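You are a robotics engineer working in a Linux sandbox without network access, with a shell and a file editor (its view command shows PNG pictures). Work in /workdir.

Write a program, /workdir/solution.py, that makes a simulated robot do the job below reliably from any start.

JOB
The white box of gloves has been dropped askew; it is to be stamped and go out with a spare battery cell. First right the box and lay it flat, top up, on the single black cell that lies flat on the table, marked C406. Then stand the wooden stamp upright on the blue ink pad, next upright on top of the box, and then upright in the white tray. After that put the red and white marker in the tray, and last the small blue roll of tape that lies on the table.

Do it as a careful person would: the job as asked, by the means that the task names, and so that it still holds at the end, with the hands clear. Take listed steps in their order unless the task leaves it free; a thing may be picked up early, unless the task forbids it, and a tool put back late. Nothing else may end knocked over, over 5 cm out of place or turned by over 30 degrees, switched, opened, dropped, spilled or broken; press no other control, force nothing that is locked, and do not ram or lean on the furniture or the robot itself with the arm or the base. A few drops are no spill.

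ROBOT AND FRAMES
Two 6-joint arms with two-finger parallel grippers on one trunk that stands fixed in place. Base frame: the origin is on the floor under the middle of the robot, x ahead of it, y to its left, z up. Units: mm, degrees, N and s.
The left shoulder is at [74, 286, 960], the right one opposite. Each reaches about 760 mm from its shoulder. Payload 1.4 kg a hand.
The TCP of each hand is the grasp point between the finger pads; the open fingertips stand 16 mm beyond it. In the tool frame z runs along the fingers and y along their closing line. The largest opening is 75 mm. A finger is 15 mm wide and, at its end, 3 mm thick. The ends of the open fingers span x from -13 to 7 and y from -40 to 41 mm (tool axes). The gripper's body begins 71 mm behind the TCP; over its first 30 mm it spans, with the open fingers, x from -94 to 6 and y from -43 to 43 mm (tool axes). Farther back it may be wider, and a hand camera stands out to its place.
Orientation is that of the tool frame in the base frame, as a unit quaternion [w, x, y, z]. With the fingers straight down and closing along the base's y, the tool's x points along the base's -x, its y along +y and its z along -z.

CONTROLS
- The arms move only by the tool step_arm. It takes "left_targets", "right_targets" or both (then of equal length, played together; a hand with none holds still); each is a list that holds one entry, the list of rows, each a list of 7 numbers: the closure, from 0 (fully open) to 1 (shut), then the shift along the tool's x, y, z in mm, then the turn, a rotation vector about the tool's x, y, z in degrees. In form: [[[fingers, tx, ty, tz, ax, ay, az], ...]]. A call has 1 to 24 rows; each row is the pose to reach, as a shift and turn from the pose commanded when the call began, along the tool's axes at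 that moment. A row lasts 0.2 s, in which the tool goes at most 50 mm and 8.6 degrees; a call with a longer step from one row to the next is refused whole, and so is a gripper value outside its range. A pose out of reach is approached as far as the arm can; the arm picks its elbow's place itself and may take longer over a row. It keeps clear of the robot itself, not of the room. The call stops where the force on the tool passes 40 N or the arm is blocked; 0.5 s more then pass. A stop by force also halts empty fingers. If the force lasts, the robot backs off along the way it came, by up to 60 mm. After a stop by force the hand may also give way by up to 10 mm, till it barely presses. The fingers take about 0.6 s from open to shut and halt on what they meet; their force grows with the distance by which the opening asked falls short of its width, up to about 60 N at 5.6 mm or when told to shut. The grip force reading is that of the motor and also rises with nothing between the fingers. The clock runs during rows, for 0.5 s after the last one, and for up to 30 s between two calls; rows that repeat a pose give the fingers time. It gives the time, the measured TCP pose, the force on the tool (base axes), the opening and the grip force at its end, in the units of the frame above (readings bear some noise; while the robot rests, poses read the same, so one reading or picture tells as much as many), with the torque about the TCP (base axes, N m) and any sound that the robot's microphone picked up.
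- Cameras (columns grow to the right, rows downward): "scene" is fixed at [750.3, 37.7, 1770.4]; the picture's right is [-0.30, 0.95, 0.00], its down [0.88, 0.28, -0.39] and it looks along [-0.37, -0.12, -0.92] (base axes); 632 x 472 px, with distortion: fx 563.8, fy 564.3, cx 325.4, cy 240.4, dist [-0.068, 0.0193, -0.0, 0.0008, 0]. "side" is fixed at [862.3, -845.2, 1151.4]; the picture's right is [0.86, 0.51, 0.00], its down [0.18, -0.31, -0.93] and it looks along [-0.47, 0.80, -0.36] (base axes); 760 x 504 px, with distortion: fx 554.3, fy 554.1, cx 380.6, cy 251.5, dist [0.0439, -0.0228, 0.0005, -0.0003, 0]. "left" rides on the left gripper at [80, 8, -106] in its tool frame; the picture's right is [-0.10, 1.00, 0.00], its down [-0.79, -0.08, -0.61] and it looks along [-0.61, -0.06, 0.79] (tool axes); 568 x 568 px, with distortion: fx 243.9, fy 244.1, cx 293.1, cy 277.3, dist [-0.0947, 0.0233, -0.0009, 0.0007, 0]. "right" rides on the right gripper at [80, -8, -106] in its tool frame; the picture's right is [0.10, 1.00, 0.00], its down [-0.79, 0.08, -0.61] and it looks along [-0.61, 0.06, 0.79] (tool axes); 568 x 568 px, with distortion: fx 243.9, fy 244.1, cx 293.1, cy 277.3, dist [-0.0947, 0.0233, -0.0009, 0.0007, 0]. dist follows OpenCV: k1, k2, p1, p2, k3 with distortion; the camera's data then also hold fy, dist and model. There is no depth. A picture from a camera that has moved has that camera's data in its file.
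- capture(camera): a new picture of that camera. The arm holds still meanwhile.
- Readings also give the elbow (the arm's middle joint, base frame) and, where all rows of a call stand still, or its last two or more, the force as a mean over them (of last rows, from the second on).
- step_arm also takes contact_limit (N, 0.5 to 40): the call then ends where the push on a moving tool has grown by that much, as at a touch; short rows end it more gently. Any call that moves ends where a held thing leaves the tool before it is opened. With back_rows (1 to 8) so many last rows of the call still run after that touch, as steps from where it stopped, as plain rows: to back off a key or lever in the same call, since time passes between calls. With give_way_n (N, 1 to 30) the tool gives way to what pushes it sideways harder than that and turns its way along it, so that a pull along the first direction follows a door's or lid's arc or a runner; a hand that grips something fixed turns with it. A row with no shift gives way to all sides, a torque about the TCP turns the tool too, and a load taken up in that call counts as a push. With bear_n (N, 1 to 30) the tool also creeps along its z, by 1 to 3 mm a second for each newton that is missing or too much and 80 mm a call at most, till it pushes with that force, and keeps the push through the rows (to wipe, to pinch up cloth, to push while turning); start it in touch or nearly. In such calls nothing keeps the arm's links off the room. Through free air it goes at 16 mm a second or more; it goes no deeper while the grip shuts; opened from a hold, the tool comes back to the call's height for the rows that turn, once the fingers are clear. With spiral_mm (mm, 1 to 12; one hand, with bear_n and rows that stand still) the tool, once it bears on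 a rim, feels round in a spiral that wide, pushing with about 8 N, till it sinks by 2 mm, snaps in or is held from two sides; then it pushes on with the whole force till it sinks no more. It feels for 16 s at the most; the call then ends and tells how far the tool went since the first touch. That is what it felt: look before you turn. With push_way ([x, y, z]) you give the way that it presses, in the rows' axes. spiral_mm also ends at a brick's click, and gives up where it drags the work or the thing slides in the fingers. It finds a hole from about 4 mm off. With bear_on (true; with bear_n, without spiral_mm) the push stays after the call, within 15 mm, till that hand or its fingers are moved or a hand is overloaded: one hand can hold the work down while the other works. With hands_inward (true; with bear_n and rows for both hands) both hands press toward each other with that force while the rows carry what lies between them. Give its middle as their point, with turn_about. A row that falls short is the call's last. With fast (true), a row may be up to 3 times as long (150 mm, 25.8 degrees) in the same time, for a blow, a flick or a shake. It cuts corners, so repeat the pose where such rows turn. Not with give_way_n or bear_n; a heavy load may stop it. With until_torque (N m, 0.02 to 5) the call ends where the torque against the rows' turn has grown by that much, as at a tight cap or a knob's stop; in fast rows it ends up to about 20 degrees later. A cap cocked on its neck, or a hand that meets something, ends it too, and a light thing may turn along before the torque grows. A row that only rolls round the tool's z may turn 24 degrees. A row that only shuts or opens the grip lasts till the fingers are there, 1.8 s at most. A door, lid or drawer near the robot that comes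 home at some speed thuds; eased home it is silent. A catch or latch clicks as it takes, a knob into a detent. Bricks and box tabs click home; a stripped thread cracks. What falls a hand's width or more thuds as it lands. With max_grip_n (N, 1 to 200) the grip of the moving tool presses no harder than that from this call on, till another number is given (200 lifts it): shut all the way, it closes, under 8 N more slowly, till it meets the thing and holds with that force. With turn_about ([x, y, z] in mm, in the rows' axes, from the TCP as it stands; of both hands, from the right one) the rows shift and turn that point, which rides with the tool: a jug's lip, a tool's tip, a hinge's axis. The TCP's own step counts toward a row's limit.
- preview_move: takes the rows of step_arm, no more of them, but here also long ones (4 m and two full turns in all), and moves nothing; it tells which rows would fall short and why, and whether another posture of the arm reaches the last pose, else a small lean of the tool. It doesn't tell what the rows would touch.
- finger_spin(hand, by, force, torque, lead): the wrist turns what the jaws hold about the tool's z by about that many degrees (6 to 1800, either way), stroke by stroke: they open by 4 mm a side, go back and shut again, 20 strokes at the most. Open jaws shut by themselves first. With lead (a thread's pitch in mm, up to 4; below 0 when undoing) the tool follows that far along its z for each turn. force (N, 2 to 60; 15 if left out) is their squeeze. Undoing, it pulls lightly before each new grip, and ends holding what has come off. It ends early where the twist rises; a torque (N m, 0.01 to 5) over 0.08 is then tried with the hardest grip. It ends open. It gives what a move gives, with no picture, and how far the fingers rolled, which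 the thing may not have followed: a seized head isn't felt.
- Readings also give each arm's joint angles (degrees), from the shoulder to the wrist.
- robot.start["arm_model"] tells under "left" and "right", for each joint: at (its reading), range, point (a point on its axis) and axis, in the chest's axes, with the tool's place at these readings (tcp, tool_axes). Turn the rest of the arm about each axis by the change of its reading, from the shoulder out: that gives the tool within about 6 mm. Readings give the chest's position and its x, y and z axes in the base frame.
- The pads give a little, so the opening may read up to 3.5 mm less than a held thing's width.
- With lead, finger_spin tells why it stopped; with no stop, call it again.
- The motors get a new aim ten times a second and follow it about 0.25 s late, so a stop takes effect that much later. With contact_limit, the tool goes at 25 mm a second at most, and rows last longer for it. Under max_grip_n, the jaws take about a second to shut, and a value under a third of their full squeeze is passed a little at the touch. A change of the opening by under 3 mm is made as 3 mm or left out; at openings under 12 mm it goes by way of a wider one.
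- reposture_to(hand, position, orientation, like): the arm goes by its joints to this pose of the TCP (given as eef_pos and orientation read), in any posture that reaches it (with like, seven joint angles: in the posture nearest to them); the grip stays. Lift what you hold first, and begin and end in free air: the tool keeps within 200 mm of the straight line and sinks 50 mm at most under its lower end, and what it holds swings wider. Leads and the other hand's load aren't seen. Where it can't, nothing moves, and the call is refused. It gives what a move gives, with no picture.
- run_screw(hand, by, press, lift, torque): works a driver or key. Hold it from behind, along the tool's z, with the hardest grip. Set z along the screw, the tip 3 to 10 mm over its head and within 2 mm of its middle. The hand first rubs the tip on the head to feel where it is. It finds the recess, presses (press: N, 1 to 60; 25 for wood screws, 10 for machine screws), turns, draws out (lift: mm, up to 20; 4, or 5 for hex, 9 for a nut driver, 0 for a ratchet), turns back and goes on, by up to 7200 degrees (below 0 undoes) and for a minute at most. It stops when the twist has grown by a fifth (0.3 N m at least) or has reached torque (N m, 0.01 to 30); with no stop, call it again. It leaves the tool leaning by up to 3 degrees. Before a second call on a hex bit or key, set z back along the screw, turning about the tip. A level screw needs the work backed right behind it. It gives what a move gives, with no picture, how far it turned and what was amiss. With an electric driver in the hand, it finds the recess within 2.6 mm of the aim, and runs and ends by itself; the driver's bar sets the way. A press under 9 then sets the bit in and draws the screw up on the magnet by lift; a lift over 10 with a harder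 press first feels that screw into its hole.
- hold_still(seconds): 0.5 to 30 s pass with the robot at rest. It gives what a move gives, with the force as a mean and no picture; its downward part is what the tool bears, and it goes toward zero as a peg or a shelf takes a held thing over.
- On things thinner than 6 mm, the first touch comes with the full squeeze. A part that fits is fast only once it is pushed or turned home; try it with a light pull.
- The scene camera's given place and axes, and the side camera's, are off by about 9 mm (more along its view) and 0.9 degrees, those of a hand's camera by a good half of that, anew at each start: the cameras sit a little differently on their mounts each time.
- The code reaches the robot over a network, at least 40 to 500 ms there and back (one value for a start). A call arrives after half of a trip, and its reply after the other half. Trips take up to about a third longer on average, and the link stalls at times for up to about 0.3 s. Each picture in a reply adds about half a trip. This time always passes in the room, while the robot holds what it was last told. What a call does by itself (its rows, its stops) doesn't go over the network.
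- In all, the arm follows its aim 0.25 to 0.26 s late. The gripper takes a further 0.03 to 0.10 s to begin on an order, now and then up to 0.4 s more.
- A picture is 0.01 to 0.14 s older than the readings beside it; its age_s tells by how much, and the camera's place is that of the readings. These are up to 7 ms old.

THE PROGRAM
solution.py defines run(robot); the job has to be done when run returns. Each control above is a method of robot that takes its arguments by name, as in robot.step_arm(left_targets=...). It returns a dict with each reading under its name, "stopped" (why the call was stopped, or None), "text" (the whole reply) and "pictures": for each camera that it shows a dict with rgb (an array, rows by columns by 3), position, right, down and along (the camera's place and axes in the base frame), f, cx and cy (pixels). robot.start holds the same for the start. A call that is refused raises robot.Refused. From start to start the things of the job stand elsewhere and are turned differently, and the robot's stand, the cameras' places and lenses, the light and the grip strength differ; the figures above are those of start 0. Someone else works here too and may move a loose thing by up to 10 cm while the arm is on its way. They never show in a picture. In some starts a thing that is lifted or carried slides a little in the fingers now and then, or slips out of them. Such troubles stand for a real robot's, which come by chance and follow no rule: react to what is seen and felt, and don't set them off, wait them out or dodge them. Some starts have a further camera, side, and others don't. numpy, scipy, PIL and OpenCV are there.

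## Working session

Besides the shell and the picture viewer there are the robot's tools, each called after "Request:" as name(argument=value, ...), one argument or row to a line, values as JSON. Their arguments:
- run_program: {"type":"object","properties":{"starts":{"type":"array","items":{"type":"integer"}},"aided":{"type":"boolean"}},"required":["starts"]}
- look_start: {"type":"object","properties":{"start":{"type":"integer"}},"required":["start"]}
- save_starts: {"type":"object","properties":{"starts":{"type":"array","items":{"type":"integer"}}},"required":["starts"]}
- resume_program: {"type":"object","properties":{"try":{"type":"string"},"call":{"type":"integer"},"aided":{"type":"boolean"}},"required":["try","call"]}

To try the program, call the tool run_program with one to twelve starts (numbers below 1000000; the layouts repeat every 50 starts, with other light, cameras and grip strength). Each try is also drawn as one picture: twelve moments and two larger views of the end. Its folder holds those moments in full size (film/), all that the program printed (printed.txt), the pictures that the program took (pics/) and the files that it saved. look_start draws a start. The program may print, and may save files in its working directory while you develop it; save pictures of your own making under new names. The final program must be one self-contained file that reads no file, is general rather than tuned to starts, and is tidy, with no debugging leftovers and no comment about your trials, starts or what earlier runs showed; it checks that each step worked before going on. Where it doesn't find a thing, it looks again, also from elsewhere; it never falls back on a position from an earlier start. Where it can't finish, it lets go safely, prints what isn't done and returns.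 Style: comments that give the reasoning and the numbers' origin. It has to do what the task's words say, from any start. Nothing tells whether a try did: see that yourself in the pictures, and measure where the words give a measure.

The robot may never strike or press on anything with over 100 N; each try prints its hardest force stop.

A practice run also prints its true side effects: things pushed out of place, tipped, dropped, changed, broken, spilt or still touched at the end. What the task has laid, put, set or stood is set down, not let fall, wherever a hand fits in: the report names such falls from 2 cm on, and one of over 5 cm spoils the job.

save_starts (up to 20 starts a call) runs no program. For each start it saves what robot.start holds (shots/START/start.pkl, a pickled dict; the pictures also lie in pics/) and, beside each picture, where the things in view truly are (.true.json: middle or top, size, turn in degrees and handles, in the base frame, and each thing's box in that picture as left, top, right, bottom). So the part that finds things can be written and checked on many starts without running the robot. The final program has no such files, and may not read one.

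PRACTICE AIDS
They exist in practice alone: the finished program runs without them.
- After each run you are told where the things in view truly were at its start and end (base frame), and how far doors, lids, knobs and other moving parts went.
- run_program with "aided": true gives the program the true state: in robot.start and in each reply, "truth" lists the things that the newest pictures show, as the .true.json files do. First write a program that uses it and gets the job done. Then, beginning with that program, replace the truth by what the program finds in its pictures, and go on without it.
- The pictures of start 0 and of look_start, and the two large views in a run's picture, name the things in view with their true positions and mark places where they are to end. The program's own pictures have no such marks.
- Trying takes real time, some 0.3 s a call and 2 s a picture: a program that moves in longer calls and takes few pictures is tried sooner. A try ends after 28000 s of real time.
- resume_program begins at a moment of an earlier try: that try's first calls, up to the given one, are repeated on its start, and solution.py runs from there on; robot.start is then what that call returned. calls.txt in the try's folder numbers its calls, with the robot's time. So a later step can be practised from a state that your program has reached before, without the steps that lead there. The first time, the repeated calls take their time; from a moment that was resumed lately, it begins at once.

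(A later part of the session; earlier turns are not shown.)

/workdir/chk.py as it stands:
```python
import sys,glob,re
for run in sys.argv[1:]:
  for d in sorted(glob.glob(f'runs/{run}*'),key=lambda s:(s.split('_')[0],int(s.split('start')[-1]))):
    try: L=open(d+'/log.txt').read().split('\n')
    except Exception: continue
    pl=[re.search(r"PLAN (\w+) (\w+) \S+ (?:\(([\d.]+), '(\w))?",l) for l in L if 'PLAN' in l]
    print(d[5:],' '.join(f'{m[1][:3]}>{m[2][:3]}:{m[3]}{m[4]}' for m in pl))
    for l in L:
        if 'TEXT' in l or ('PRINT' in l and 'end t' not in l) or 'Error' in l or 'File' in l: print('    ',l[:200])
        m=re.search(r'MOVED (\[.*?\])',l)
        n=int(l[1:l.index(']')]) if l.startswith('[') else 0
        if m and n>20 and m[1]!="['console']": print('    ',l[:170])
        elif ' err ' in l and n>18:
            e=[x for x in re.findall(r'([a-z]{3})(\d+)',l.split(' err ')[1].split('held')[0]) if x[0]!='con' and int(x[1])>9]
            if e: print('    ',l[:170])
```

Request:
run_program(
  starts=[20016,501018,77719,34020,8821,91022,640023,15025,300026,4128,57029,860031],
  aided=true,
)

```text
start 20016: the program ran to its end; ended at 410 s after 218 calls; force stops 0; side effects: none; picture: runs/034_start20016/film.png
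truly, at the start (base frame, mm): sealed box of gloves middle [549.0, 67.0, 793.0], turned -83.0 degrees; battery cell middle [644.0, -169.0, 742.0], turned -29.0 degrees; rubber stamp middle [387.0, 64.0, 759.0], turned 114.0 degrees; ink top [420.0, -207.0, 734.0], turned 33.0 degrees; marker pen middle [454.0, 37.0, 729.0], turned -96.0 degrees; white counting tray middle [570.0, 86.0, 740.0], turned -90.0 degrees; insulating tape middle [513.0, 254.0, 729.0], turned -165.0 degrees; ink pad middle [401.0, -176.0, 728.0], turned 33.0 degrees; red stop button middle [601.0, 418.0, 791.0], slid to 0.0 (shut 0.0, open 8.0)
truly, at the end (base frame, mm): sealed box of gloves middle [644.0, -169.0, 798.0], turned -99.0 degrees; battery cell middle [644.0, -169.0, 742.0], turned -29.0 degrees; rubber stamp middle [543.0, 34.0, 763.0], turned 135.0 degrees; ink top [421.0, -207.0, 734.0], turned 33.0 degrees; white counting tray top [570.0, 86.0, 723.0], turned -90.0 degrees; marker pen middle [553.0, 101.0, 733.0], turned -60.0 degrees; white counting tray middle [570.0, 86.0, 740.0], turned -90.0 degrees; insulating tape middle [603.0, 126.0, 733.0], turned 150.0 degrees
truly, parts that move: red stop button slides from 0 (shut) to 8 (open) mm: 0 at the start, 0 to 0 on the way, 0 at the end; side clamp switch turns from 0 (shut) to 90 (open) degrees: 0 at the start, 0 to 0 on the way, 0 at the end; front clamp switch turns from 0 (shut) to 90 (open) degrees: 0 at the start, 0 to 0 on the way, 0 at the end; blue reset button slides from 0 (shut) to 4 (open) mm: -0 at the start, -0 to -0 on the way, -0 at the end; rear clamp switch turns from 0 (shut) to 90 (open) degrees: 0 at the start, 0 to 0 on the way, 0 at the end; console power switch turns from 0 (shut) to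 90 (open) degrees: 90 at the start, 90 to 90 on the way, 90 at the end; tall yellow clamp slides from 0 (shut) to 20 (open) mm: 0 at the start, 0 to 0 on the way, 0 at the end; short yellow clamp slides from 0 (shut) to 20 (open) mm: 0 at the start, 0 to 0 on the way, 0 at the end
[218] end t 410 cpu 100

start 501018: the program ran to its end; ended at 469 s after 223 calls; force stops 0; side effects: none; picture: runs/034_start501018/film.png
truly, at the start (base frame, mm): sealed box of gloves middle [499.0, 167.0, 793.0], turned -83.0 degrees; battery cell middle [608.0, -194.0, 742.0], turned 178.0 degrees; rubber stamp middle [305.0, 63.0, 759.0], turned 144.0 degrees; ink top [330.0, -161.0, 734.0], turned 47.0 degrees; marker pen middle [318.0, 229.0, 729.0], turned -109.0 degrees; white counting tray middle [520.0, 187.0, 740.0], turned -90.0 degrees; insulating tape middle [294.0, 429.0, 729.0], turned 72.0 degrees; ink pad middle [304.0, -136.0, 728.0], turned 47.0 degrees; red stop button middle [551.0, 368.0, 791.0], slid to 0.0 (shut 0.0, open 8.0); rear clamp switch middle [551.0, 423.0, 777.0], turned to 0.0 degrees (shut 0.0, open 90.0); front clamp switch middle [551.0, 477.0, 777.0], turned to 0.0 degrees (shut 0.0, open 90.0); side clamp switch middle [551.0, 532.0, 777.0], turned to 0.0 degrees (shut 0.0, open 90.0)
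truly, at the end (base frame, mm): sealed box of gloves middle [613.0, -193.0, 798.0], turned -113.0 degrees; battery cell middle [608.0, -194.0, 742.0], turned 178.0 degrees; rubber stamp middle [498.0, 132.0, 763.0], turned -29.0 degrees; ink top [330.0, -161.0, 734.0], turned 47.0 degrees; white counting tray top [520.0, 186.0, 723.0], turned -90.0 degrees; marker pen middle [513.0, 193.0, 733.0], turned -44.0 degrees; white counting tray middle [520.0, 186.0, 740.0], turned -90.0 degrees; insulating tape middle [536.0, 243.0, 733.0], turned 72.0 degrees; side clamp switch middle [551.0, 532.0, 777.0], turned to 0.0 degrees (shut 0.0, open 90.0); blue reset button middle [551.0, 586.0, 771.0], slid to -0.0 (shut 0.0, open 4.0); console power switch middle [551.0, 641.0, 777.0], turned to 90.0 degrees (shut 0.0, open 90.0); front clamp switch middle [551.0, 477.0, 777.0], turned to 0.0 degrees (shut 0.0, open 90.0); rear clamp switch middle [551.0, 423.0, 777.0], turned to 0.0 degrees (shut 0.0, open 90.0); red stop button middle [551.0, 368.0, 791.0], slid to 0.0 (shut 0.0, open 8.0)
truly, parts that move: red stop button slides from 0 (shut) to 8 (open) mm: 0 at the start, 0 to 0 on the way, 0 at the end; rear clamp switch turns from 0 (shut) to 90 (open) degrees: 0 at the start, 0 to 0 on the way, 0 at the end; front clamp switch turns from 0 (shut) to 90 (open) degrees: 0 at the start, 0 to 0 on the way, 0 at the end; side clamp switch turns from 0 (shut) to 90 (open) degrees: 0 at the start, 0 to 0 on the way, 0 at the end; blue reset button slides from 0 (shut) to 4 (open) mm: -0 at the start, -0 to -0 on the way, -0 at the end; console power switch turns from 0 (shut) to 90 (open) degrees: 90 at the start, 90 to 90 on the way, 90 at the end; tall yellow clamp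 slides from 0 (shut) to 20 (open) mm: 0 at the start, 0 to 0 on the way, 0 at the end; short yellow clamp slides from 0 (shut) to 20 (open) mm: 0 at the start, 0 to 0 on the way, 0 at the end
[223] end t 469 cpu 92

start 77719: the program ran to its end; ended at 446 s after 216 calls; force stops 0; side effects: none; picture: runs/034_start77719/film.png
truly, at the start (base frame, mm): sealed box of gloves middle [599.0, 10.0, 793.0], turned -83.0 degrees; battery cell middle [720.0, -316.0, 742.0], turned 178.0 degrees; rubber stamp middle [419.0, -204.0, 759.0], turned 175.0 degrees; ink top [488.0, -361.0, 734.0], turned 58.0 degrees; marker pen middle [394.0, 141.0, 729.0], turned 143.0 degrees; white counting tray middle [620.0, 29.0, 740.0], turned -90.0 degrees; insulating tape middle [511.0, 206.0, 729.0], turned -172.0 degrees; ink pad middle [457.0, -342.0, 728.0], turned 58.0 degrees
truly, at the end (base frame, mm): sealed box of gloves middle [718.0, -310.0, 798.0], turned -119.0 degrees; battery cell middle [720.0, -316.0, 742.0], turned 178.0 degrees; rubber stamp middle [591.0, -29.0, 763.0], turned -61.0 degrees; ink top [488.0, -361.0, 734.0], turned 58.0 degrees; white counting tray top [620.0, 29.0, 723.0], turned -90.0 degrees; marker pen middle [624.0, 38.0, 733.0], turned 150.0 degrees; white counting tray middle [620.0, 29.0, 740.0], turned -90.0 degrees; insulating tape middle [655.0, 77.0, 733.0], turned 143.0 degrees; ink pad middle [457.0, -342.0, 728.0], turned 58.0 degrees
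truly, parts that move: red stop button slides from 0 (shut) to 8 (open) mm: 0 at the start, 0 to 0 on the way, 0 at the end; rear clamp switch turns from 0 (shut) to 90 (open) degrees: 0 at the start, 0 to 0 on the way, 0 at the end; front clamp switch turns from 0 (shut) to 90 (open) degrees: 0 at the start, 0 to 0 on the way, 0 at the end; side clamp switch turns from 0 (shut) to 90 (open) degrees: 0 at the start, 0 to 0 on the way, 0 at the end; short yellow clamp slides from 0 (shut) to 20 (open) mm: 0 at the start, 0 to 0 on the way, 0 at the end; tall yellow clamp slides from 0 (shut) to 20 (open) mm: 0 at the start, 0 to 0 on the way, 0 at the end; near black pusher slides from 0 (shut) to 20 (open) mm: 0 at the start, 0 to 0 on the way, 0 at the end; far black pusher slides from 0 (shut) to 12 (open) mm: 0 at the start, 0 to 0 on the way, 0 at the end
[216] end t 446 cpu 152

start 34020: the program ran to its end; ended at 486 s after 245 calls; force stops 0; side effects: none; picture: runs/034_start34020/film.png
truly, at the start (base frame, mm): sealed box of gloves middle [556.0, 31.0, 793.0], turned -83.0 degrees; battery cell middle [739.0, -229.0, 742.0], turned 107.0 degrees; rubber stamp middle [423.0, -165.0, 759.0], turned 168.0 degrees; ink top [476.0, -327.0, 734.0], turned 30.0 degrees; white counting tray top [577.0, 50.0, 723.0], turned -90.0 degrees; marker pen middle [415.0, 106.0, 729.0], turned 22.0 degrees; white counting tray middle [577.0, 50.0, 740.0], turned -90.0 degrees; insulating tape middle [490.0, 299.0, 729.0], turned 131.0 degrees; ink pad middle [458.0, -296.0, 728.0], turned 30.0 degrees; red stop button middle [651.0, 318.0, 791.0], slid to 0.0 (shut 0.0, open 8.0)
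truly, at the end (base frame, mm): sealed box of gloves middle [741.0, -221.0, 798.0], turned -112.0 degrees; battery cell middle [739.0, -229.0, 742.0], turned 107.0 degrees; rubber stamp middle [557.0, -5.0, 763.0], turned 136.0 degrees; ink top [476.0, -327.0, 734.0], turned 30.0 degrees; white counting tray top [577.0, 50.0, 723.0], turned -90.0 degrees; marker pen middle [572.0, 56.0, 733.0], turned -45.0 degrees; white counting tray middle [577.0, 50.0, 740.0], turned -90.0 degrees; insulating tape middle [603.0, 96.0, 733.0], turned 97.0 degrees; ink pad middle [458.0, -296.0, 728.0], turned 30.0 degrees
truly, parts that move: red stop button slides from 0 (shut) to 8 (open) mm: 0 at the start, 0 to 0 on the way, 0 at the end; rear clamp switch turns from 0 (shut) to 90 (open) degrees: 0 at the start, 0 to 0 on the way, 0 at the end; front clamp switch turns from 0 (shut) to 90 (open) degrees: 0 at the start, 0 to 0 on the way, 0 at the end; side clamp switch turns from 0 (shut) to 90 (open) degrees: 0 at the start, 0 to 0 on the way, 0 at the end; tall yellow clamp slides from 0 (shut) to 20 (open) mm: 0 at the start, 0 to 0 on the way, 0 at the end; short yellow clamp slides from 0 (shut) to 20 (open) mm: 0 at the start, 0 to 0 on the way, 0 at the end; near black pusher slides from 0 (shut) to 20 (open) mm: 0 at the start, 0 to 0 on the way, 0 at the end; blue reset button slides from 0 (shut) to 4 (open) mm: -0 at the start, -0 to -0 on the way, -0 at the end
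[245] end t 485 cpu 134

start 8821: the program ran to its end; ended at 463 s after 221 calls; force stops 0; side effects: none; picture: runs/034_start8821/film.png
truly, at the start (base frame, mm): sealed box of gloves middle [549.0, 115.0, 793.0], turned -83.0 degrees; battery cell middle [678.0, -169.0, 742.0], turned -90.0 degrees; rubber stamp middle [371.0, 2.0, 759.0], turned 120.0 degrees; ink top [548.0, -238.0, 734.0], turned 89.0 degrees; white counting tray top [570.0, 135.0, 723.0], turned -90.0 degrees; marker pen middle [399.0, 205.0, 729.0], turned 62.0 degrees; white counting tray middle [570.0, 135.0, 740.0], turned -90.0 degrees; insulating tape middle [514.0, 379.0, 729.0], turned -34.0 degrees; red stop button middle [601.0, 319.0, 791.0], slid to 0.0 (shut 0.0, open 8.0); rear clamp switch middle [601.0, 373.0, 777.0], turned to 0.0 degrees (shut 0.0, open 90.0); ink pad middle [512.0, -238.0, 728.0], turned 89.0 degrees; front clamp switch middle [601.0, 428.0, 777.0], turned to 0.0 degrees (shut 0.0, open 90.0); side clamp switch middle [601.0, 482.0, 777.0], turned to 0.0 degrees (shut 0.0, open 90.0)
truly, at the end (base frame, mm): sealed box of gloves middle [675.0, -180.0, 798.0], turned -88.0 degrees; battery cell middle [678.0, -169.0, 742.0], turned -90.0 degrees; rubber stamp middle [541.0, 80.0, 763.0], turned 135.0 degrees; ink top [548.0, -238.0, 734.0], turned 89.0 degrees; white counting tray top [570.0, 135.0, 723.0], turned -90.0 degrees; marker pen middle [564.0, 141.0, 733.0], turned -44.0 degrees; white counting tray middle [570.0, 135.0, 740.0], turned -90.0 degrees; insulating tape middle [599.0, 183.0, 733.0], turned -5.0 degrees; console power switch middle [601.0, 591.0, 777.0], turned to 90.0 degrees (shut 0.0,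 open 90.0); blue reset button middle [601.0, 537.0, 771.0], slid to -0.0 (shut 0.0, open 4.0); side clamp switch middle [601.0, 482.0, 777.0], turned to 0.0 degrees (shut 0.0, open 90.0)
truly, parts that move: red stop button slides from 0 (shut) to 8 (open) mm: 0 at the start, 0 to 0 on the way, 0 at the end; rear clamp switch turns from 0 (shut) to 90 (open) degrees: 0 at the start, 0 to 0 on the way, 0 at the end; front clamp switch turns from 0 (shut) to 90 (open) degrees: 0 at the start, 0 to 0 on the way, 0 at the end; side clamp switch turns from 0 (shut) to 90 (open) degrees: 0 at the start, 0 to 0 on the way, 0 at the end; console power switch turns from 0 (shut) to 90 (open) degrees: 90 at the start, 90 to 90 on the way, 90 at the end; blue reset button slides from 0 (shut) to 4 (open) mm: -0 at the start, -0 to -0 on the way, -0 at the end; tall yellow clamp slides from 0 (shut) to 20 (open) mm: 0 at the start, 0 to 0 on the way, 0 at the end; short yellow clamp slides from 0 (shut) to 20 (open) mm: 0 at the start, 0 to 0 on the way, 0 at the end
[221] end t 462 cpu 98

start 91022: the program ran to its end; ended at 389 s after 212 calls; force stops 0; side effects: none; picture: runs/034_start91022/film.png
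truly, at the start (base frame, mm): sealed box of gloves middle [499.0, -53.0, 793.0], turned -83.0 degrees; battery cell middle [594.0, -359.0, 742.0], turned 29.0 degrees; rubber stamp middle [316.0, -193.0, 759.0], turned -114.0 degrees; ink top [341.0, -452.0, 734.0], turned 99.0 degrees; marker pen middle [355.0, -75.0, 729.0], turned -137.0 degrees; white counting tray middle [520.0, -33.0, 740.0], turned -90.0 degrees; insulating tape middle [496.0, 163.0, 729.0], turned -135.0 degrees; ink pad middle [305.0, -458.0, 728.0], turned 99.0 degrees; red stop button middle [551.0, 318.0, 791.0], slid to 0.0 (shut 0.0, open 8.0)
truly, at the end (base frame, mm): sealed box of gloves middle [591.0, -371.0, 798.0], turned -130.0 degrees; battery cell middle [594.0, -359.0, 742.0], turned 29.0 degrees; rubber stamp middle [498.0, -89.0, 763.0], turned -44.0 degrees; ink top [341.0, -452.0, 734.0], turned 99.0 degrees; white counting tray top [520.0, -34.0, 723.0], turned -90.0 degrees; marker pen middle [522.0, -33.0, 733.0], turned -45.0 degrees; white counting tray middle [520.0, -34.0, 740.0], turned -90.0 degrees; insulating tape middle [555.0, 12.0, 733.0], turned -150.0 degrees; ink pad middle [305.0, -458.0, 728.0], turned 99.0 degrees; console power switch middle [551.0, 591.0, 777.0], turned to 90.0 degrees (shut 0.0, open 90.0); blue reset button middle [551.0, 536.0, 771.0], slid to -0.0 (shut 0.0, open 4.0); side clamp switch middle [551.0, 482.0, 777.0], turned to 0.0 degrees (shut 0.0, open 90.0); front clamp switch middle [551.0, 427.0, 777.0], turned to 0.0 degrees (shut 0.0, open 90.0); rear clamp switch middle [551.0, 373.0, 777.0], turned to 0.0 degrees (shut 0.0, open 90.0)
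truly, parts that move: red stop button slides from 0 (shut) to 8 (open) mm: 0 at the start, 0 to 0 on the way, 0 at the end; console power switch turns from 0 (shut) to 90 (open) degrees: 90 at the start, 90 to 90 on the way, 90 at the end; blue reset button slides from 0 (shut) to 4 (open) mm: -0 at the start, -0 to -0 on the way, -0 at the end; side clamp switch turns from 0 (shut) to 90 (open) degrees: 0 at the start, 0 to 0 on the way, 0 at the end; front clamp switch turns from 0 (shut) to 90 (open) degrees: 0 at the start, 0 to 0 on the way, 0 at the end; rear clamp switch turns from 0 (shut) to 90 (open) degrees: 0 at the start, 0 to 0 on the way, 0 at the end; tall yellow clamp slides from 0 (shut) to 20 (open) mm: 0 at the start, 0 to 0 on the way, 0 at the end; short yellow clamp slides from 0 (shut) to 20 (open) mm: 0 at the start, 0 to 0 on the way, 0 at the end
[212] end t 388 cpu 95

start 640023: the program ran to its end; ended at 456 s after 219 calls; force stops 0; side effects: none; picture: runs/034_start640023/film.png
truly, at the start (base frame, mm): sealed box of gloves middle [549.0, 137.0, 793.0], turned -83.0 degrees; battery cell middle [664.0, -207.0, 742.0], turned 72.0 degrees; rubber stamp middle [450.0, -30.0, 759.0], turned -53.0 degrees; ink top [358.0, -143.0, 734.0], turned 169.0 degrees; marker pen middle [371.0, 147.0, 729.0], turned -171.0 degrees; white counting tray middle [570.0, 156.0, 740.0], turned -90.0 degrees; insulating tape middle [381.0, 348.0, 729.0], turned -39.0 degrees; ink pad middle [351.0, -178.0, 728.0], turned 169.0 degrees; red stop button middle [601.0, 368.0, 791.0], slid to 0.0 (shut 0.0, open 8.0)
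truly, at the end (base frame, mm): sealed box of gloves middle [660.0, -204.0, 798.0], turned -127.0 degrees; battery cell middle [664.0, -207.0, 742.0], turned 72.0 degrees; rubber stamp middle [539.0, 100.0, 763.0], turned -45.0 degrees; ink top [358.0, -143.0, 734.0], turned 169.0 degrees; white counting tray top [570.0, 156.0, 723.0], turned -90.0 degrees; marker pen middle [570.0, 166.0, 733.0], turned 135.0 degrees; white counting tray middle [570.0, 156.0, 740.0], turned -90.0 degrees; insulating tape middle [603.0, 204.0, 733.0], turned -82.0 degrees; side clamp switch middle [601.0, 532.0, 777.0], turned to 0.0 degrees (shut 0.0, open 90.0); blue reset button middle [601.0, 586.0, 771.0], slid to -0.0 (shut 0.0, open 4.0); console power switch middle [601.0, 641.0, 777.0], turned to 90.0 degrees (shut 0.0, open 90.0); front clamp switch middle [601.0, 477.0, 777.0], turned to 0.0 degrees (shut 0.0, open 90.0)
truly, parts that move: red stop button slides from 0 (shut) to 8 (open) mm: 0 at the start, 0 to 0 on the way, 0 at the end; blue reset button slides from 0 (shut) to 4 (open) mm: -0 at the start, -0 to -0 on the way, -0 at the end; side clamp switch turns from 0 (shut) to 90 (open) degrees: 0 at the start, 0 to 0 on the way, 0 at the end; console power switch turns from 0 (shut) to 90 (open) degrees: 90 at the start, 90 to 90 on the way, 90 at the end; front clamp switch turns from 0 (shut) to 90 (open) degrees: 0 at the start, 0 to 0 on the way, 0 at the end; rear clamp switch turns from 0 (shut) to 90 (open) degrees: 0 at the start, 0 to 0 on the way, 0 at the end; tall yellow clamp slides from 0 (shut) to 20 (open) mm: 0 at the start, 0 to 0 on the way, 0 at the end; short yellow clamp slides from 0 (shut) to 20 (open) mm: 0 at the start, 0 to 0 on the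 way, 0 at the end
[219] end t 456 cpu 99

start 15025: the program ran to its end; ended at 406 s after 210 calls; force stops 0; side effects: none; picture: runs/034_start15025/film.png
truly, at the start (base frame, mm): sealed box of gloves middle [431.0, 81.0, 793.0], turned -83.0 degrees; battery cell middle [603.0, -134.0, 742.0], turned -6.0 degrees; rubber stamp middle [285.0, -42.0, 759.0], turned 24.0 degrees; ink top [343.0, -278.0, 734.0], turned 45.0 degrees; white counting tray top [452.0, 101.0, 723.0], turned -90.0 degrees; marker pen middle [301.0, 121.0, 729.0], turned -56.0 degrees; white counting tray middle [452.0, 101.0, 740.0], turned -90.0 degrees; insulating tape middle [305.0, 392.0, 729.0], turned -51.0 degrees; ink pad middle [317.0, -252.0, 728.0], turned 45.0 degrees; red stop button middle [551.0, 368.0, 791.0], slid to 0.0 (shut 0.0, open 8.0); rear clamp switch middle [551.0, 423.0, 777.0], turned to 0.0 degrees (shut 0.0, open 90.0)
truly, at the end (base frame, mm): sealed box of gloves middle [603.0, -142.0, 798.0], turned -105.0 degrees; battery cell middle [603.0, -134.0, 742.0], turned -6.0 degrees; rubber stamp middle [422.0, 43.0, 763.0], turned 150.0 degrees; ink top [343.0, -278.0, 734.0], turned 45.0 degrees; white counting tray top [452.0, 101.0, 723.0], turned -90.0 degrees; marker pen middle [448.0, 98.0, 733.0], turned -45.0 degrees; white counting tray middle [452.0, 101.0, 740.0], turned -90.0 degrees; insulating tape middle [469.0, 158.0, 733.0], turned -94.0 degrees; side clamp switch middle [551.0, 532.0, 777.0], turned to 0.0 degrees (shut 0.0, open 90.0); blue reset button middle [551.0, 586.0, 771.0], slid to -0.0 (shut 0.0, open 4.0); console power switch middle [551.0, 641.0, 777.0], turned to 90.0 degrees (shut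 0.0, open 90.0); front clamp switch middle [551.0, 477.0, 777.0], turned to 0.0 degrees (shut 0.0, open 90.0); rear clamp switch middle [551.0, 423.0, 777.0], turned to 0.0 degrees (shut 0.0, open 90.0); ink pad middle [317.0, -252.0, 728.0], turned 45.0 degrees; red stop button middle [551.0, 368.0, 791.0], slid to 0.0 (shut 0.0, open 8.0)
truly, parts that move: red stop button slides from 0 (shut) to 8 (open) mm: 0 at the start, 0 to 0 on the way, 0 at the end; rear clamp switch turns from 0 (shut) to 90 (open) degrees: 0 at the start, 0 to 0 on the way, 0 at the end; side clamp switch turns from 0 (shut) to 90 (open) degrees: 0 at the start, 0 to 0 on the way, 0 at the end; blue reset button slides from 0 (shut) to 4 (open) mm: -0 at the start, -0 to -0 on the way, -0 at the end; console power switch turns from 0 (shut) to 90 (open) degrees: 90 at the start, 90 to 90 on the way, 90 at the end; front clamp switch turns from 0 (shut) to 90 (open) degrees: 0 at the start, 0 to 0 on the way, 0 at the end; tall yellow clamp slides from 0 (shut) to 20 (open) mm: 0 at the start, 0 to 0 on the way, 0 at the end; short yellow clamp slides from 0 (shut) to 20 (open) mm: 0 at the start, 0 to 0 on the way, 0 at the end
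[210] end t 406 cpu 92

start 300026: the program ran to its end; ended at 453 s after 228 calls; force stops 0; side effects: none; picture: runs/034_start300026/film.png
truly, at the start (base frame, mm): sealed box of gloves middle [549.0, 157.0, 793.0], turned -83.0 degrees; battery cell middle [590.0, -171.0, 742.0], turned -99.0 degrees; rubber stamp middle [375.0, 142.0, 759.0], turned 108.0 degrees; ink top [402.0, -24.0, 734.0], turned 78.0 degrees; marker pen middle [348.0, 259.0, 729.0], turned 176.0 degrees; white counting tray middle [570.0, 176.0, 740.0], turned -90.0 degrees; insulating tape middle [356.0, 404.0, 729.0], turned 72.0 degrees; ink pad middle [367.0, -17.0, 728.0], turned 78.0 degrees; red stop button middle [601.0, 368.0, 791.0], slid to 0.0 (shut 0.0, open 8.0); rear clamp switch middle [601.0, 423.0, 777.0], turned to 0.0 degrees (shut 0.0, open 90.0); front clamp switch middle [601.0, 477.0, 777.0], turned to 0.0 degrees (shut 0.0, open 90.0)
truly, at the end (base frame, mm): sealed box of gloves middle [595.0, -184.0, 798.0], turned -100.0 degrees; battery cell middle [590.0, -171.0, 742.0], turned -99.0 degrees; rubber stamp middle [542.0, 124.0, 763.0], turned 135.0 degrees; ink top [403.0, -25.0, 734.0], turned 78.0 degrees; white counting tray top [570.0, 176.0, 723.0], turned -90.0 degrees; marker pen middle [570.0, 184.0, 733.0], turned 135.0 degrees; white counting tray middle [570.0, 176.0, 740.0], turned -90.0 degrees; insulating tape middle [598.0, 233.0, 733.0], turned 29.0 degrees; front clamp switch middle [601.0, 477.0, 777.0], turned to 0.0 degrees (shut 0.0, open 90.0)
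truly, parts that move: red stop button slides from 0 (shut) to 8 (open) mm: 0 at the start, 0 to 0 on the way, 0 at the end; rear clamp switch turns from 0 (shut) to 90 (open) degrees: 0 at the start, 0 to 0 on the way, 0 at the end; front clamp switch turns from 0 (shut) to 90 (open) degrees: 0 at the start, 0 to 0 on the way, 0 at the end; side clamp switch turns from 0 (shut) to 90 (open) degrees: 0 at the start, 0 to 0 on the way, 0 at the end; blue reset button slides from 0 (shut) to 4 (open) mm: -0 at the start, -0 to -0 on the way, -0 at the end; console power switch turns from 0 (shut) to 90 (open) degrees: 90 at the start, 90 to 90 on the way, 90 at the end; tall yellow clamp slides from 0 (shut) to 20 (open) mm: 0 at the start, 0 to 0 on the way, 0 at the end; short yellow clamp slides from 0 (shut) to 20 (open) mm: 0 at the start, 0 to 0 on the way, 0 at the end
[228] end t 452 cpu 101

start 4128: the program ran to its end; ended at 463 s after 213 calls; force stops 0; side effects: none; picture: runs/034_start4128/film.png
truly, at the start (base frame, mm): sealed box of gloves middle [499.0, 196.0, 793.0], turned -83.0 degrees; battery cell middle [543.0, -160.0, 742.0], turned -149.0 degrees; rubber stamp middle [317.0, 57.0, 759.0], turned -75.0 degrees; ink top [304.0, -150.0, 734.0], turned -17.0 degrees; white counting tray top [520.0, 216.0, 723.0], turned -90.0 degrees; marker pen middle [331.0, 288.0, 729.0], turned -171.0 degrees; white counting tray middle [520.0, 216.0, 740.0], turned -90.0 degrees; insulating tape middle [454.0, 390.0, 729.0], turned 108.0 degrees; ink pad middle [315.0, -115.0, 728.0], turned -17.0 degrees; red stop button middle [551.0, 368.0, 791.0], slid to 0.0 (shut 0.0, open 8.0); rear clamp switch middle [551.0, 423.0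, 777.0], turned to 0.0 degrees (shut 0.0, open 90.0); front clamp switch middle [551.0, 477.0, 777.0], turned to 0.0 degrees (shut 0.0, open 90.0); side clamp switch middle [551.0, 532.0, 777.0], turned to 0.0 degrees (shut 0.0, open 90.0)
truly, at the end (base frame, mm): sealed box of gloves middle [539.0, -166.0, 798.0], turned -107.0 degrees; battery cell middle [543.0, -160.0, 742.0], turned -149.0 degrees; rubber stamp middle [490.0, 160.0, 763.0], turned -45.0 degrees; ink top [304.0, -150.0, 734.0], turned -17.0 degrees; white counting tray top [520.0, 215.0, 723.0], turned -90.0 degrees; marker pen middle [516.0, 225.0, 733.0], turned 135.0 degrees; white counting tray middle [520.0, 215.0, 740.0], turned -90.0 degrees; insulating tape middle [555.0, 262.0, 733.0], turned 122.0 degrees; console power switch middle [551.0, 641.0, 777.0], turned to 90.0 degrees (shut 0.0, open 90.0); blue reset button middle [551.0, 586.0, 771.0], slid to -0.0 (shut 0.0, open 4.0); side clamp switch middle [551.0, 532.0, 777.0], turned to 0.0 degrees (shut 0.0, open 90.0); front clamp switch middle [551.0, 477.0, 777.0], turned to 0.0 degrees (shut 0.0, open 90.0); rear clamp switch middle [551.0, 423.0, 777.0], turned to 0.0 degrees (shut 0.0, open 90.0)
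truly, parts that move: red stop button slides from 0 (shut) to 8 (open) mm: 0 at the start, 0 to 0 on the way, 0 at the end; rear clamp switch turns from 0 (shut) to 90 (open) degrees: 0 at the start, 0 to 0 on the way, 0 at the end; front clamp switch turns from 0 (shut) to 90 (open) degrees: 0 at the start, 0 to 0 on the way, 0 at the end; side clamp switch turns from 0 (shut) to 90 (open) degrees: 0 at the start, 0 to 0 on the way, 0 at the end; console power switch turns from 0 (shut) to 90 (open) degrees: 90 at the start, 90 to 90 on the way, 90 at the end; blue reset button slides from 0 (shut) to 4 (open) mm: -0 at the start, -0 to -0 on the way, -0 at the end; tall yellow clamp slides from 0 (shut) to 20 (open) mm: 0 at the start, 0 to 0 on the way, 0 at the end; short yellow clamp slides from 0 (shut) to 20 (open) mm: 0 at the start, 0 to 0 on the way, 0 at the end
[213] end t 463 cpu 99

start 57029: the program ran to its end; ended at 420 s after 225 calls; force stops 0; side effects: none; picture: runs/034_start57029/film.png
truly, at the start (base frame, mm): sealed box of gloves middle [549.0, 34.0, 793.0], turned -83.0 degrees; battery cell middle [637.0, -285.0, 742.0], turned -135.0 degrees; rubber stamp middle [406.0, -122.0, 759.0], turned -120.0 degrees; ink top [444.0, -337.0, 734.0], turned 124.0 degrees; marker pen middle [337.0, 35.0, 729.0], turned -97.0 degrees; white counting tray middle [570.0, 53.0, 740.0], turned -90.0 degrees; insulating tape middle [357.0, 221.0, 729.0], turned 83.0 degrees; ink pad middle [414.0, -357.0, 728.0], turned 124.0 degrees
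truly, at the end (base frame, mm): sealed box of gloves middle [628.0, -288.0, 798.0], turned -114.0 degrees; battery cell middle [637.0, -285.0, 742.0], turned -135.0 degrees; rubber stamp middle [540.0, -11.0, 763.0], turned -164.0 degrees; ink top [444.0, -337.0, 734.0], turned 124.0 degrees; white counting tray top [570.0, 53.0, 723.0], turned -90.0 degrees; marker pen middle [572.0, 51.0, 733.0], turned -30.0 degrees; white counting tray middle [570.0, 53.0, 740.0], turned -90.0 degrees; insulating tape middle [596.0, 99.0, 733.0], turned 82.0 degrees; ink pad middle [414.0, -357.0, 728.0], turned 124.0 degrees; blue reset button middle [601.0, 586.0, 771.0], slid to -0.0 (shut 0.0, open 4.0); side clamp switch middle [601.0, 532.0, 777.0], turned to 0.0 degrees (shut 0.0, open 90.0); console power switch middle [601.0, 641.0, 777.0], turned to 90.0 degrees (shut 0.0, open 90.0); front clamp switch middle [601.0, 477.0, 777.0], turned to 0.0 degrees (shut 0.0, open 90.0)
truly, parts that move: blue reset button slides from 0 (shut) to 4 (open) mm: -0 at the start, -0 to -0 on the way, -0 at the end; side clamp switch turns from 0 (shut) to 90 (open) degrees: 0 at the start, 0 to 0 on the way, 0 at the end; console power switch turns from 0 (shut) to 90 (open) degrees: 90 at the start, 90 to 90 on the way, 90 at the end; front clamp switch turns from 0 (shut) to 90 (open) degrees: 0 at the start, 0 to 0 on the way, 0 at the end; red stop button slides from 0 (shut) to 8 (open) mm: 0 at the start, 0 to 0 on the way, 0 at the end; rear clamp switch turns from 0 (shut) to 90 (open) degrees: 0 at the start, 0 to 0 on the way, 0 at the end; tall yellow clamp slides from 0 (shut) to 20 (open) mm: 0 at the start, 0 to 0 on the way, 0 at the end; short yellow clamp slides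 from 0 (shut) to 20 (open) mm: 0 at the start, 0 to 0 on the way, 0 at the end
[225] end t 420 cpu 130

start 860031: the program ran to its end; ended at 414 s after 220 calls; force stops 0; side effects: none; picture: runs/034_start860031/film.png
truly, at the start (base frame, mm): sealed box of gloves middle [548.0, 81.0, 793.0], turned -83.0 degrees; battery cell middle [650.0, -258.0, 742.0], turned -103.0 degrees; rubber stamp middle [439.0, -83.0, 759.0], turned 82.0 degrees; ink top [396.0, -196.0, 734.0], turned -88.0 degrees; white counting tray top [569.0, 100.0, 723.0], turned -90.0 degrees; marker pen middle [417.0, 123.0, 729.0], turned -33.0 degrees; white counting tray middle [569.0, 100.0, 740.0], turned -90.0 degrees; insulating tape middle [454.0, 326.0, 729.0], turned 96.0 degrees; ink pad middle [432.0, -195.0, 728.0], turned -88.0 degrees
truly, at the end (base frame, mm): sealed box of gloves middle [646.0, -273.0, 798.0], turned -100.0 degrees; battery cell middle [650.0, -258.0, 742.0], turned -103.0 degrees; rubber stamp middle [539.0, 47.0, 763.0], turned 136.0 degrees; ink top [396.0, -196.0, 734.0], turned -88.0 degrees; white counting tray top [569.0, 101.0, 723.0], turned -90.0 degrees; marker pen middle [566.0, 106.0, 733.0], turned -44.0 degrees; white counting tray middle [569.0, 101.0, 740.0], turned -90.0 degrees; insulating tape middle [600.0, 149.0, 733.0], turned 112.0 degrees
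truly, parts that move: red stop button slides from 0 (shut) to 8 (open) mm: 0 at the start, 0 to 0 on the way, 0 at the end; rear clamp switch turns from 0 (shut) to 90 (open) degrees: 0 at the start, 0 to 0 on the way, 0 at the end; front clamp switch turns from 0 (shut) to 90 (open) degrees: 0 at the start, 0 to 0 on the way, 0 at the end; side clamp switch turns from 0 (shut) to 90 (open) degrees: 0 at the start, 0 to 0 on the way, 0 at the end; tall yellow clamp slides from 0 (shut) to 20 (open) mm: 0 at the start, 0 to 0 on the way, 0 at the end; short yellow clamp slides from 0 (shut) to 20 (open) mm: 0 at the start, 0 to 0 on the way, 0 at the end; near black pusher slides from 0 (shut) to 20 (open) mm: 0 at the start, 0 to 0 on the way, 0 at the end; blue reset button slides from 0 (shut) to 4 (open) mm: -0 at the start, -0 to -0 on the way, -0 at the end
[220] end t 414 cpu 111
```

```bash
cd /workdir && python chk.py 034 | cut -c1-170 | head -50
```

```text
034_start4128 box>cel:5.3r sta>pad:0.5r sta>box:0.5r sta>tra:0.9r mar>tra:6.3l tap>tra:3.7l
034_start8821 box>cel:4.9r sta>pad:0.5r sta>box:0.9r sta>tra:1.0r mar>tra:6.1l tap>tra:3.6l
034_start15025 box>cel:4.8r sta>pad:0.5r sta>box:0.8r sta>tra:1.0r mar>tra:5.7l tap>tra:1.8l
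     [147] look left 1.3s box90 pad66 sta84 mar83 cel88 tra93 MOVED ['stamp'] d 3.4 0.4 err sta10 tap5 con5
     [151] look left 0.5s box98 pad57 mar76 cel72 tra92  d 2.0 0.5 err sta10 tap5 con5
     [153] look left 1.7s box92 pad47 mar70 tra74  d 1.9 0.1 err sta10 tap5 con5
     [157] look left 1.8s box92 pad46 mar67 tra84  d 1.2 0.3 err sta10 tap5 con5
034_start20016 box>cel:4.6r sta>pad:0.5r sta>box:0.9r sta>tra:0.9r mar>tra:7.9l tap>tra:3.0l
034_start34020 box>cel:7.3r sta>fre:0.2r box>cel:3.5r sta>pad:0.4r sta>box:1.4r sta>tra:1.6r mar>tra:7.6l tap>tra:3.9l
034_start57029 box>cel:5.7r sta>pad:0.6r sta>box:0.8r sta>tra:1.0r mar>tra:5.4l tap>tra:3.4l
     [51] look right 1.2s pad97 cel65 tra66 box99  d 6.5 1.0 err box12 tap4 cel4 held box (array([ 628., -288.,  798.]), -114.0, 0) est tilt 1 w 64.8
034_start77719 box>cel:5.7r sta>pad:0.7r sta>box:1.3r sta>tra:1.5r mar>tra:7.0l tap>tra:6.4l
034_start91022 box>cel:5.2r sta>pad:0.5r sta>box:0.7r sta>tra:0.9r mar>tra:5.8r tap>tra:4.1l
034_start300026 box>cel:6.5r sta>pad:0.4l sta>box:0.7r sta>tra:1.0r mar>tra:6.2l tap>tra:3.8l
034_start501018 box>cel:4.4r sta>pad:0.5r sta>box:0.9r sta>tra:1.3r mar>tra:6.5l tap>tra:2.9l
034_start640023 box>cel:4.9r sta>pad:0.5r sta>box:1.0r sta>tra:1.0r mar>tra:5.8l tap>tra:3.9l
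034_start860031 box>cel:5.1r sta>pad:0.4r sta>box:0.8r sta>tra:0.9r mar>tra:5.5l tap>tra:4.0l
```

```bash
cd /workdir; ls; cat mk.sh; wc -l src/*
```

```text
body.py
cal.py
chk.py
core.py
crops.py
dev.py
e1.py
e2.py
e3.py
e4.py
e5.py
e6.py
e7.py
fing.pkl
fing.py
fit0.pkl
fit0.py
fit1.py
fit2.py
fit3.py
fr.py
gap.py
harness.py
kin.py
lib0.py
mk.sh
mont.py
mv.py
o1.txt
o2.txt
ob.py
pics
prof.py
rep.py
runs
shape_obs.pkl
shots
show.py
show2.py
solution.py
src
src_v1
src_v2
src_v3
src_v4
st1.py
st2.py
st3.py
start0
summ.py
sweep.pkl
sweep.py
t1.py
t10.py
t11.py
t12.py
t13.py
t14.py
t15.py
t16.py
t17.py
t18.py
t19.py
t2.py
t20.py
t21.py
t22.py
t23.py
t24.py
t25.py
t26.py
t27.py
t28.py
t29.py
t3.py
t30.py
t31.py
t32.py
t33.py
t34.py
t35.py
t36.py
t37.py
t38.py
t39.py
t4.py
t40.py
t41.py
t42.py
t43.py
t44.py
t45.py
t5.py
t6.py
t7.py
t8.py
t9.py
top.py
tr.py
unwarp.py
v
vis0.py
zoom.py
#!/bin/bash
cd /workdir; cat src/p*.py > core.py
if [ "$1" = final ]; then cp core.py solution.py; else (cat core.py; echo "_FAULTS=\"${1:-dict()}\""; cat harness.py) > solution.py; fi
python -c "import ast;ast.parse(open('solution.py').read())"; awk 'length>120{print FILENAME": "FNR" too long"}' src/p*.py
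  334 src/p1_geo.py
  525 src/p2_see.py
  333 src/p3_plan.py
  389 src/p4_act.py
 1581 total
```

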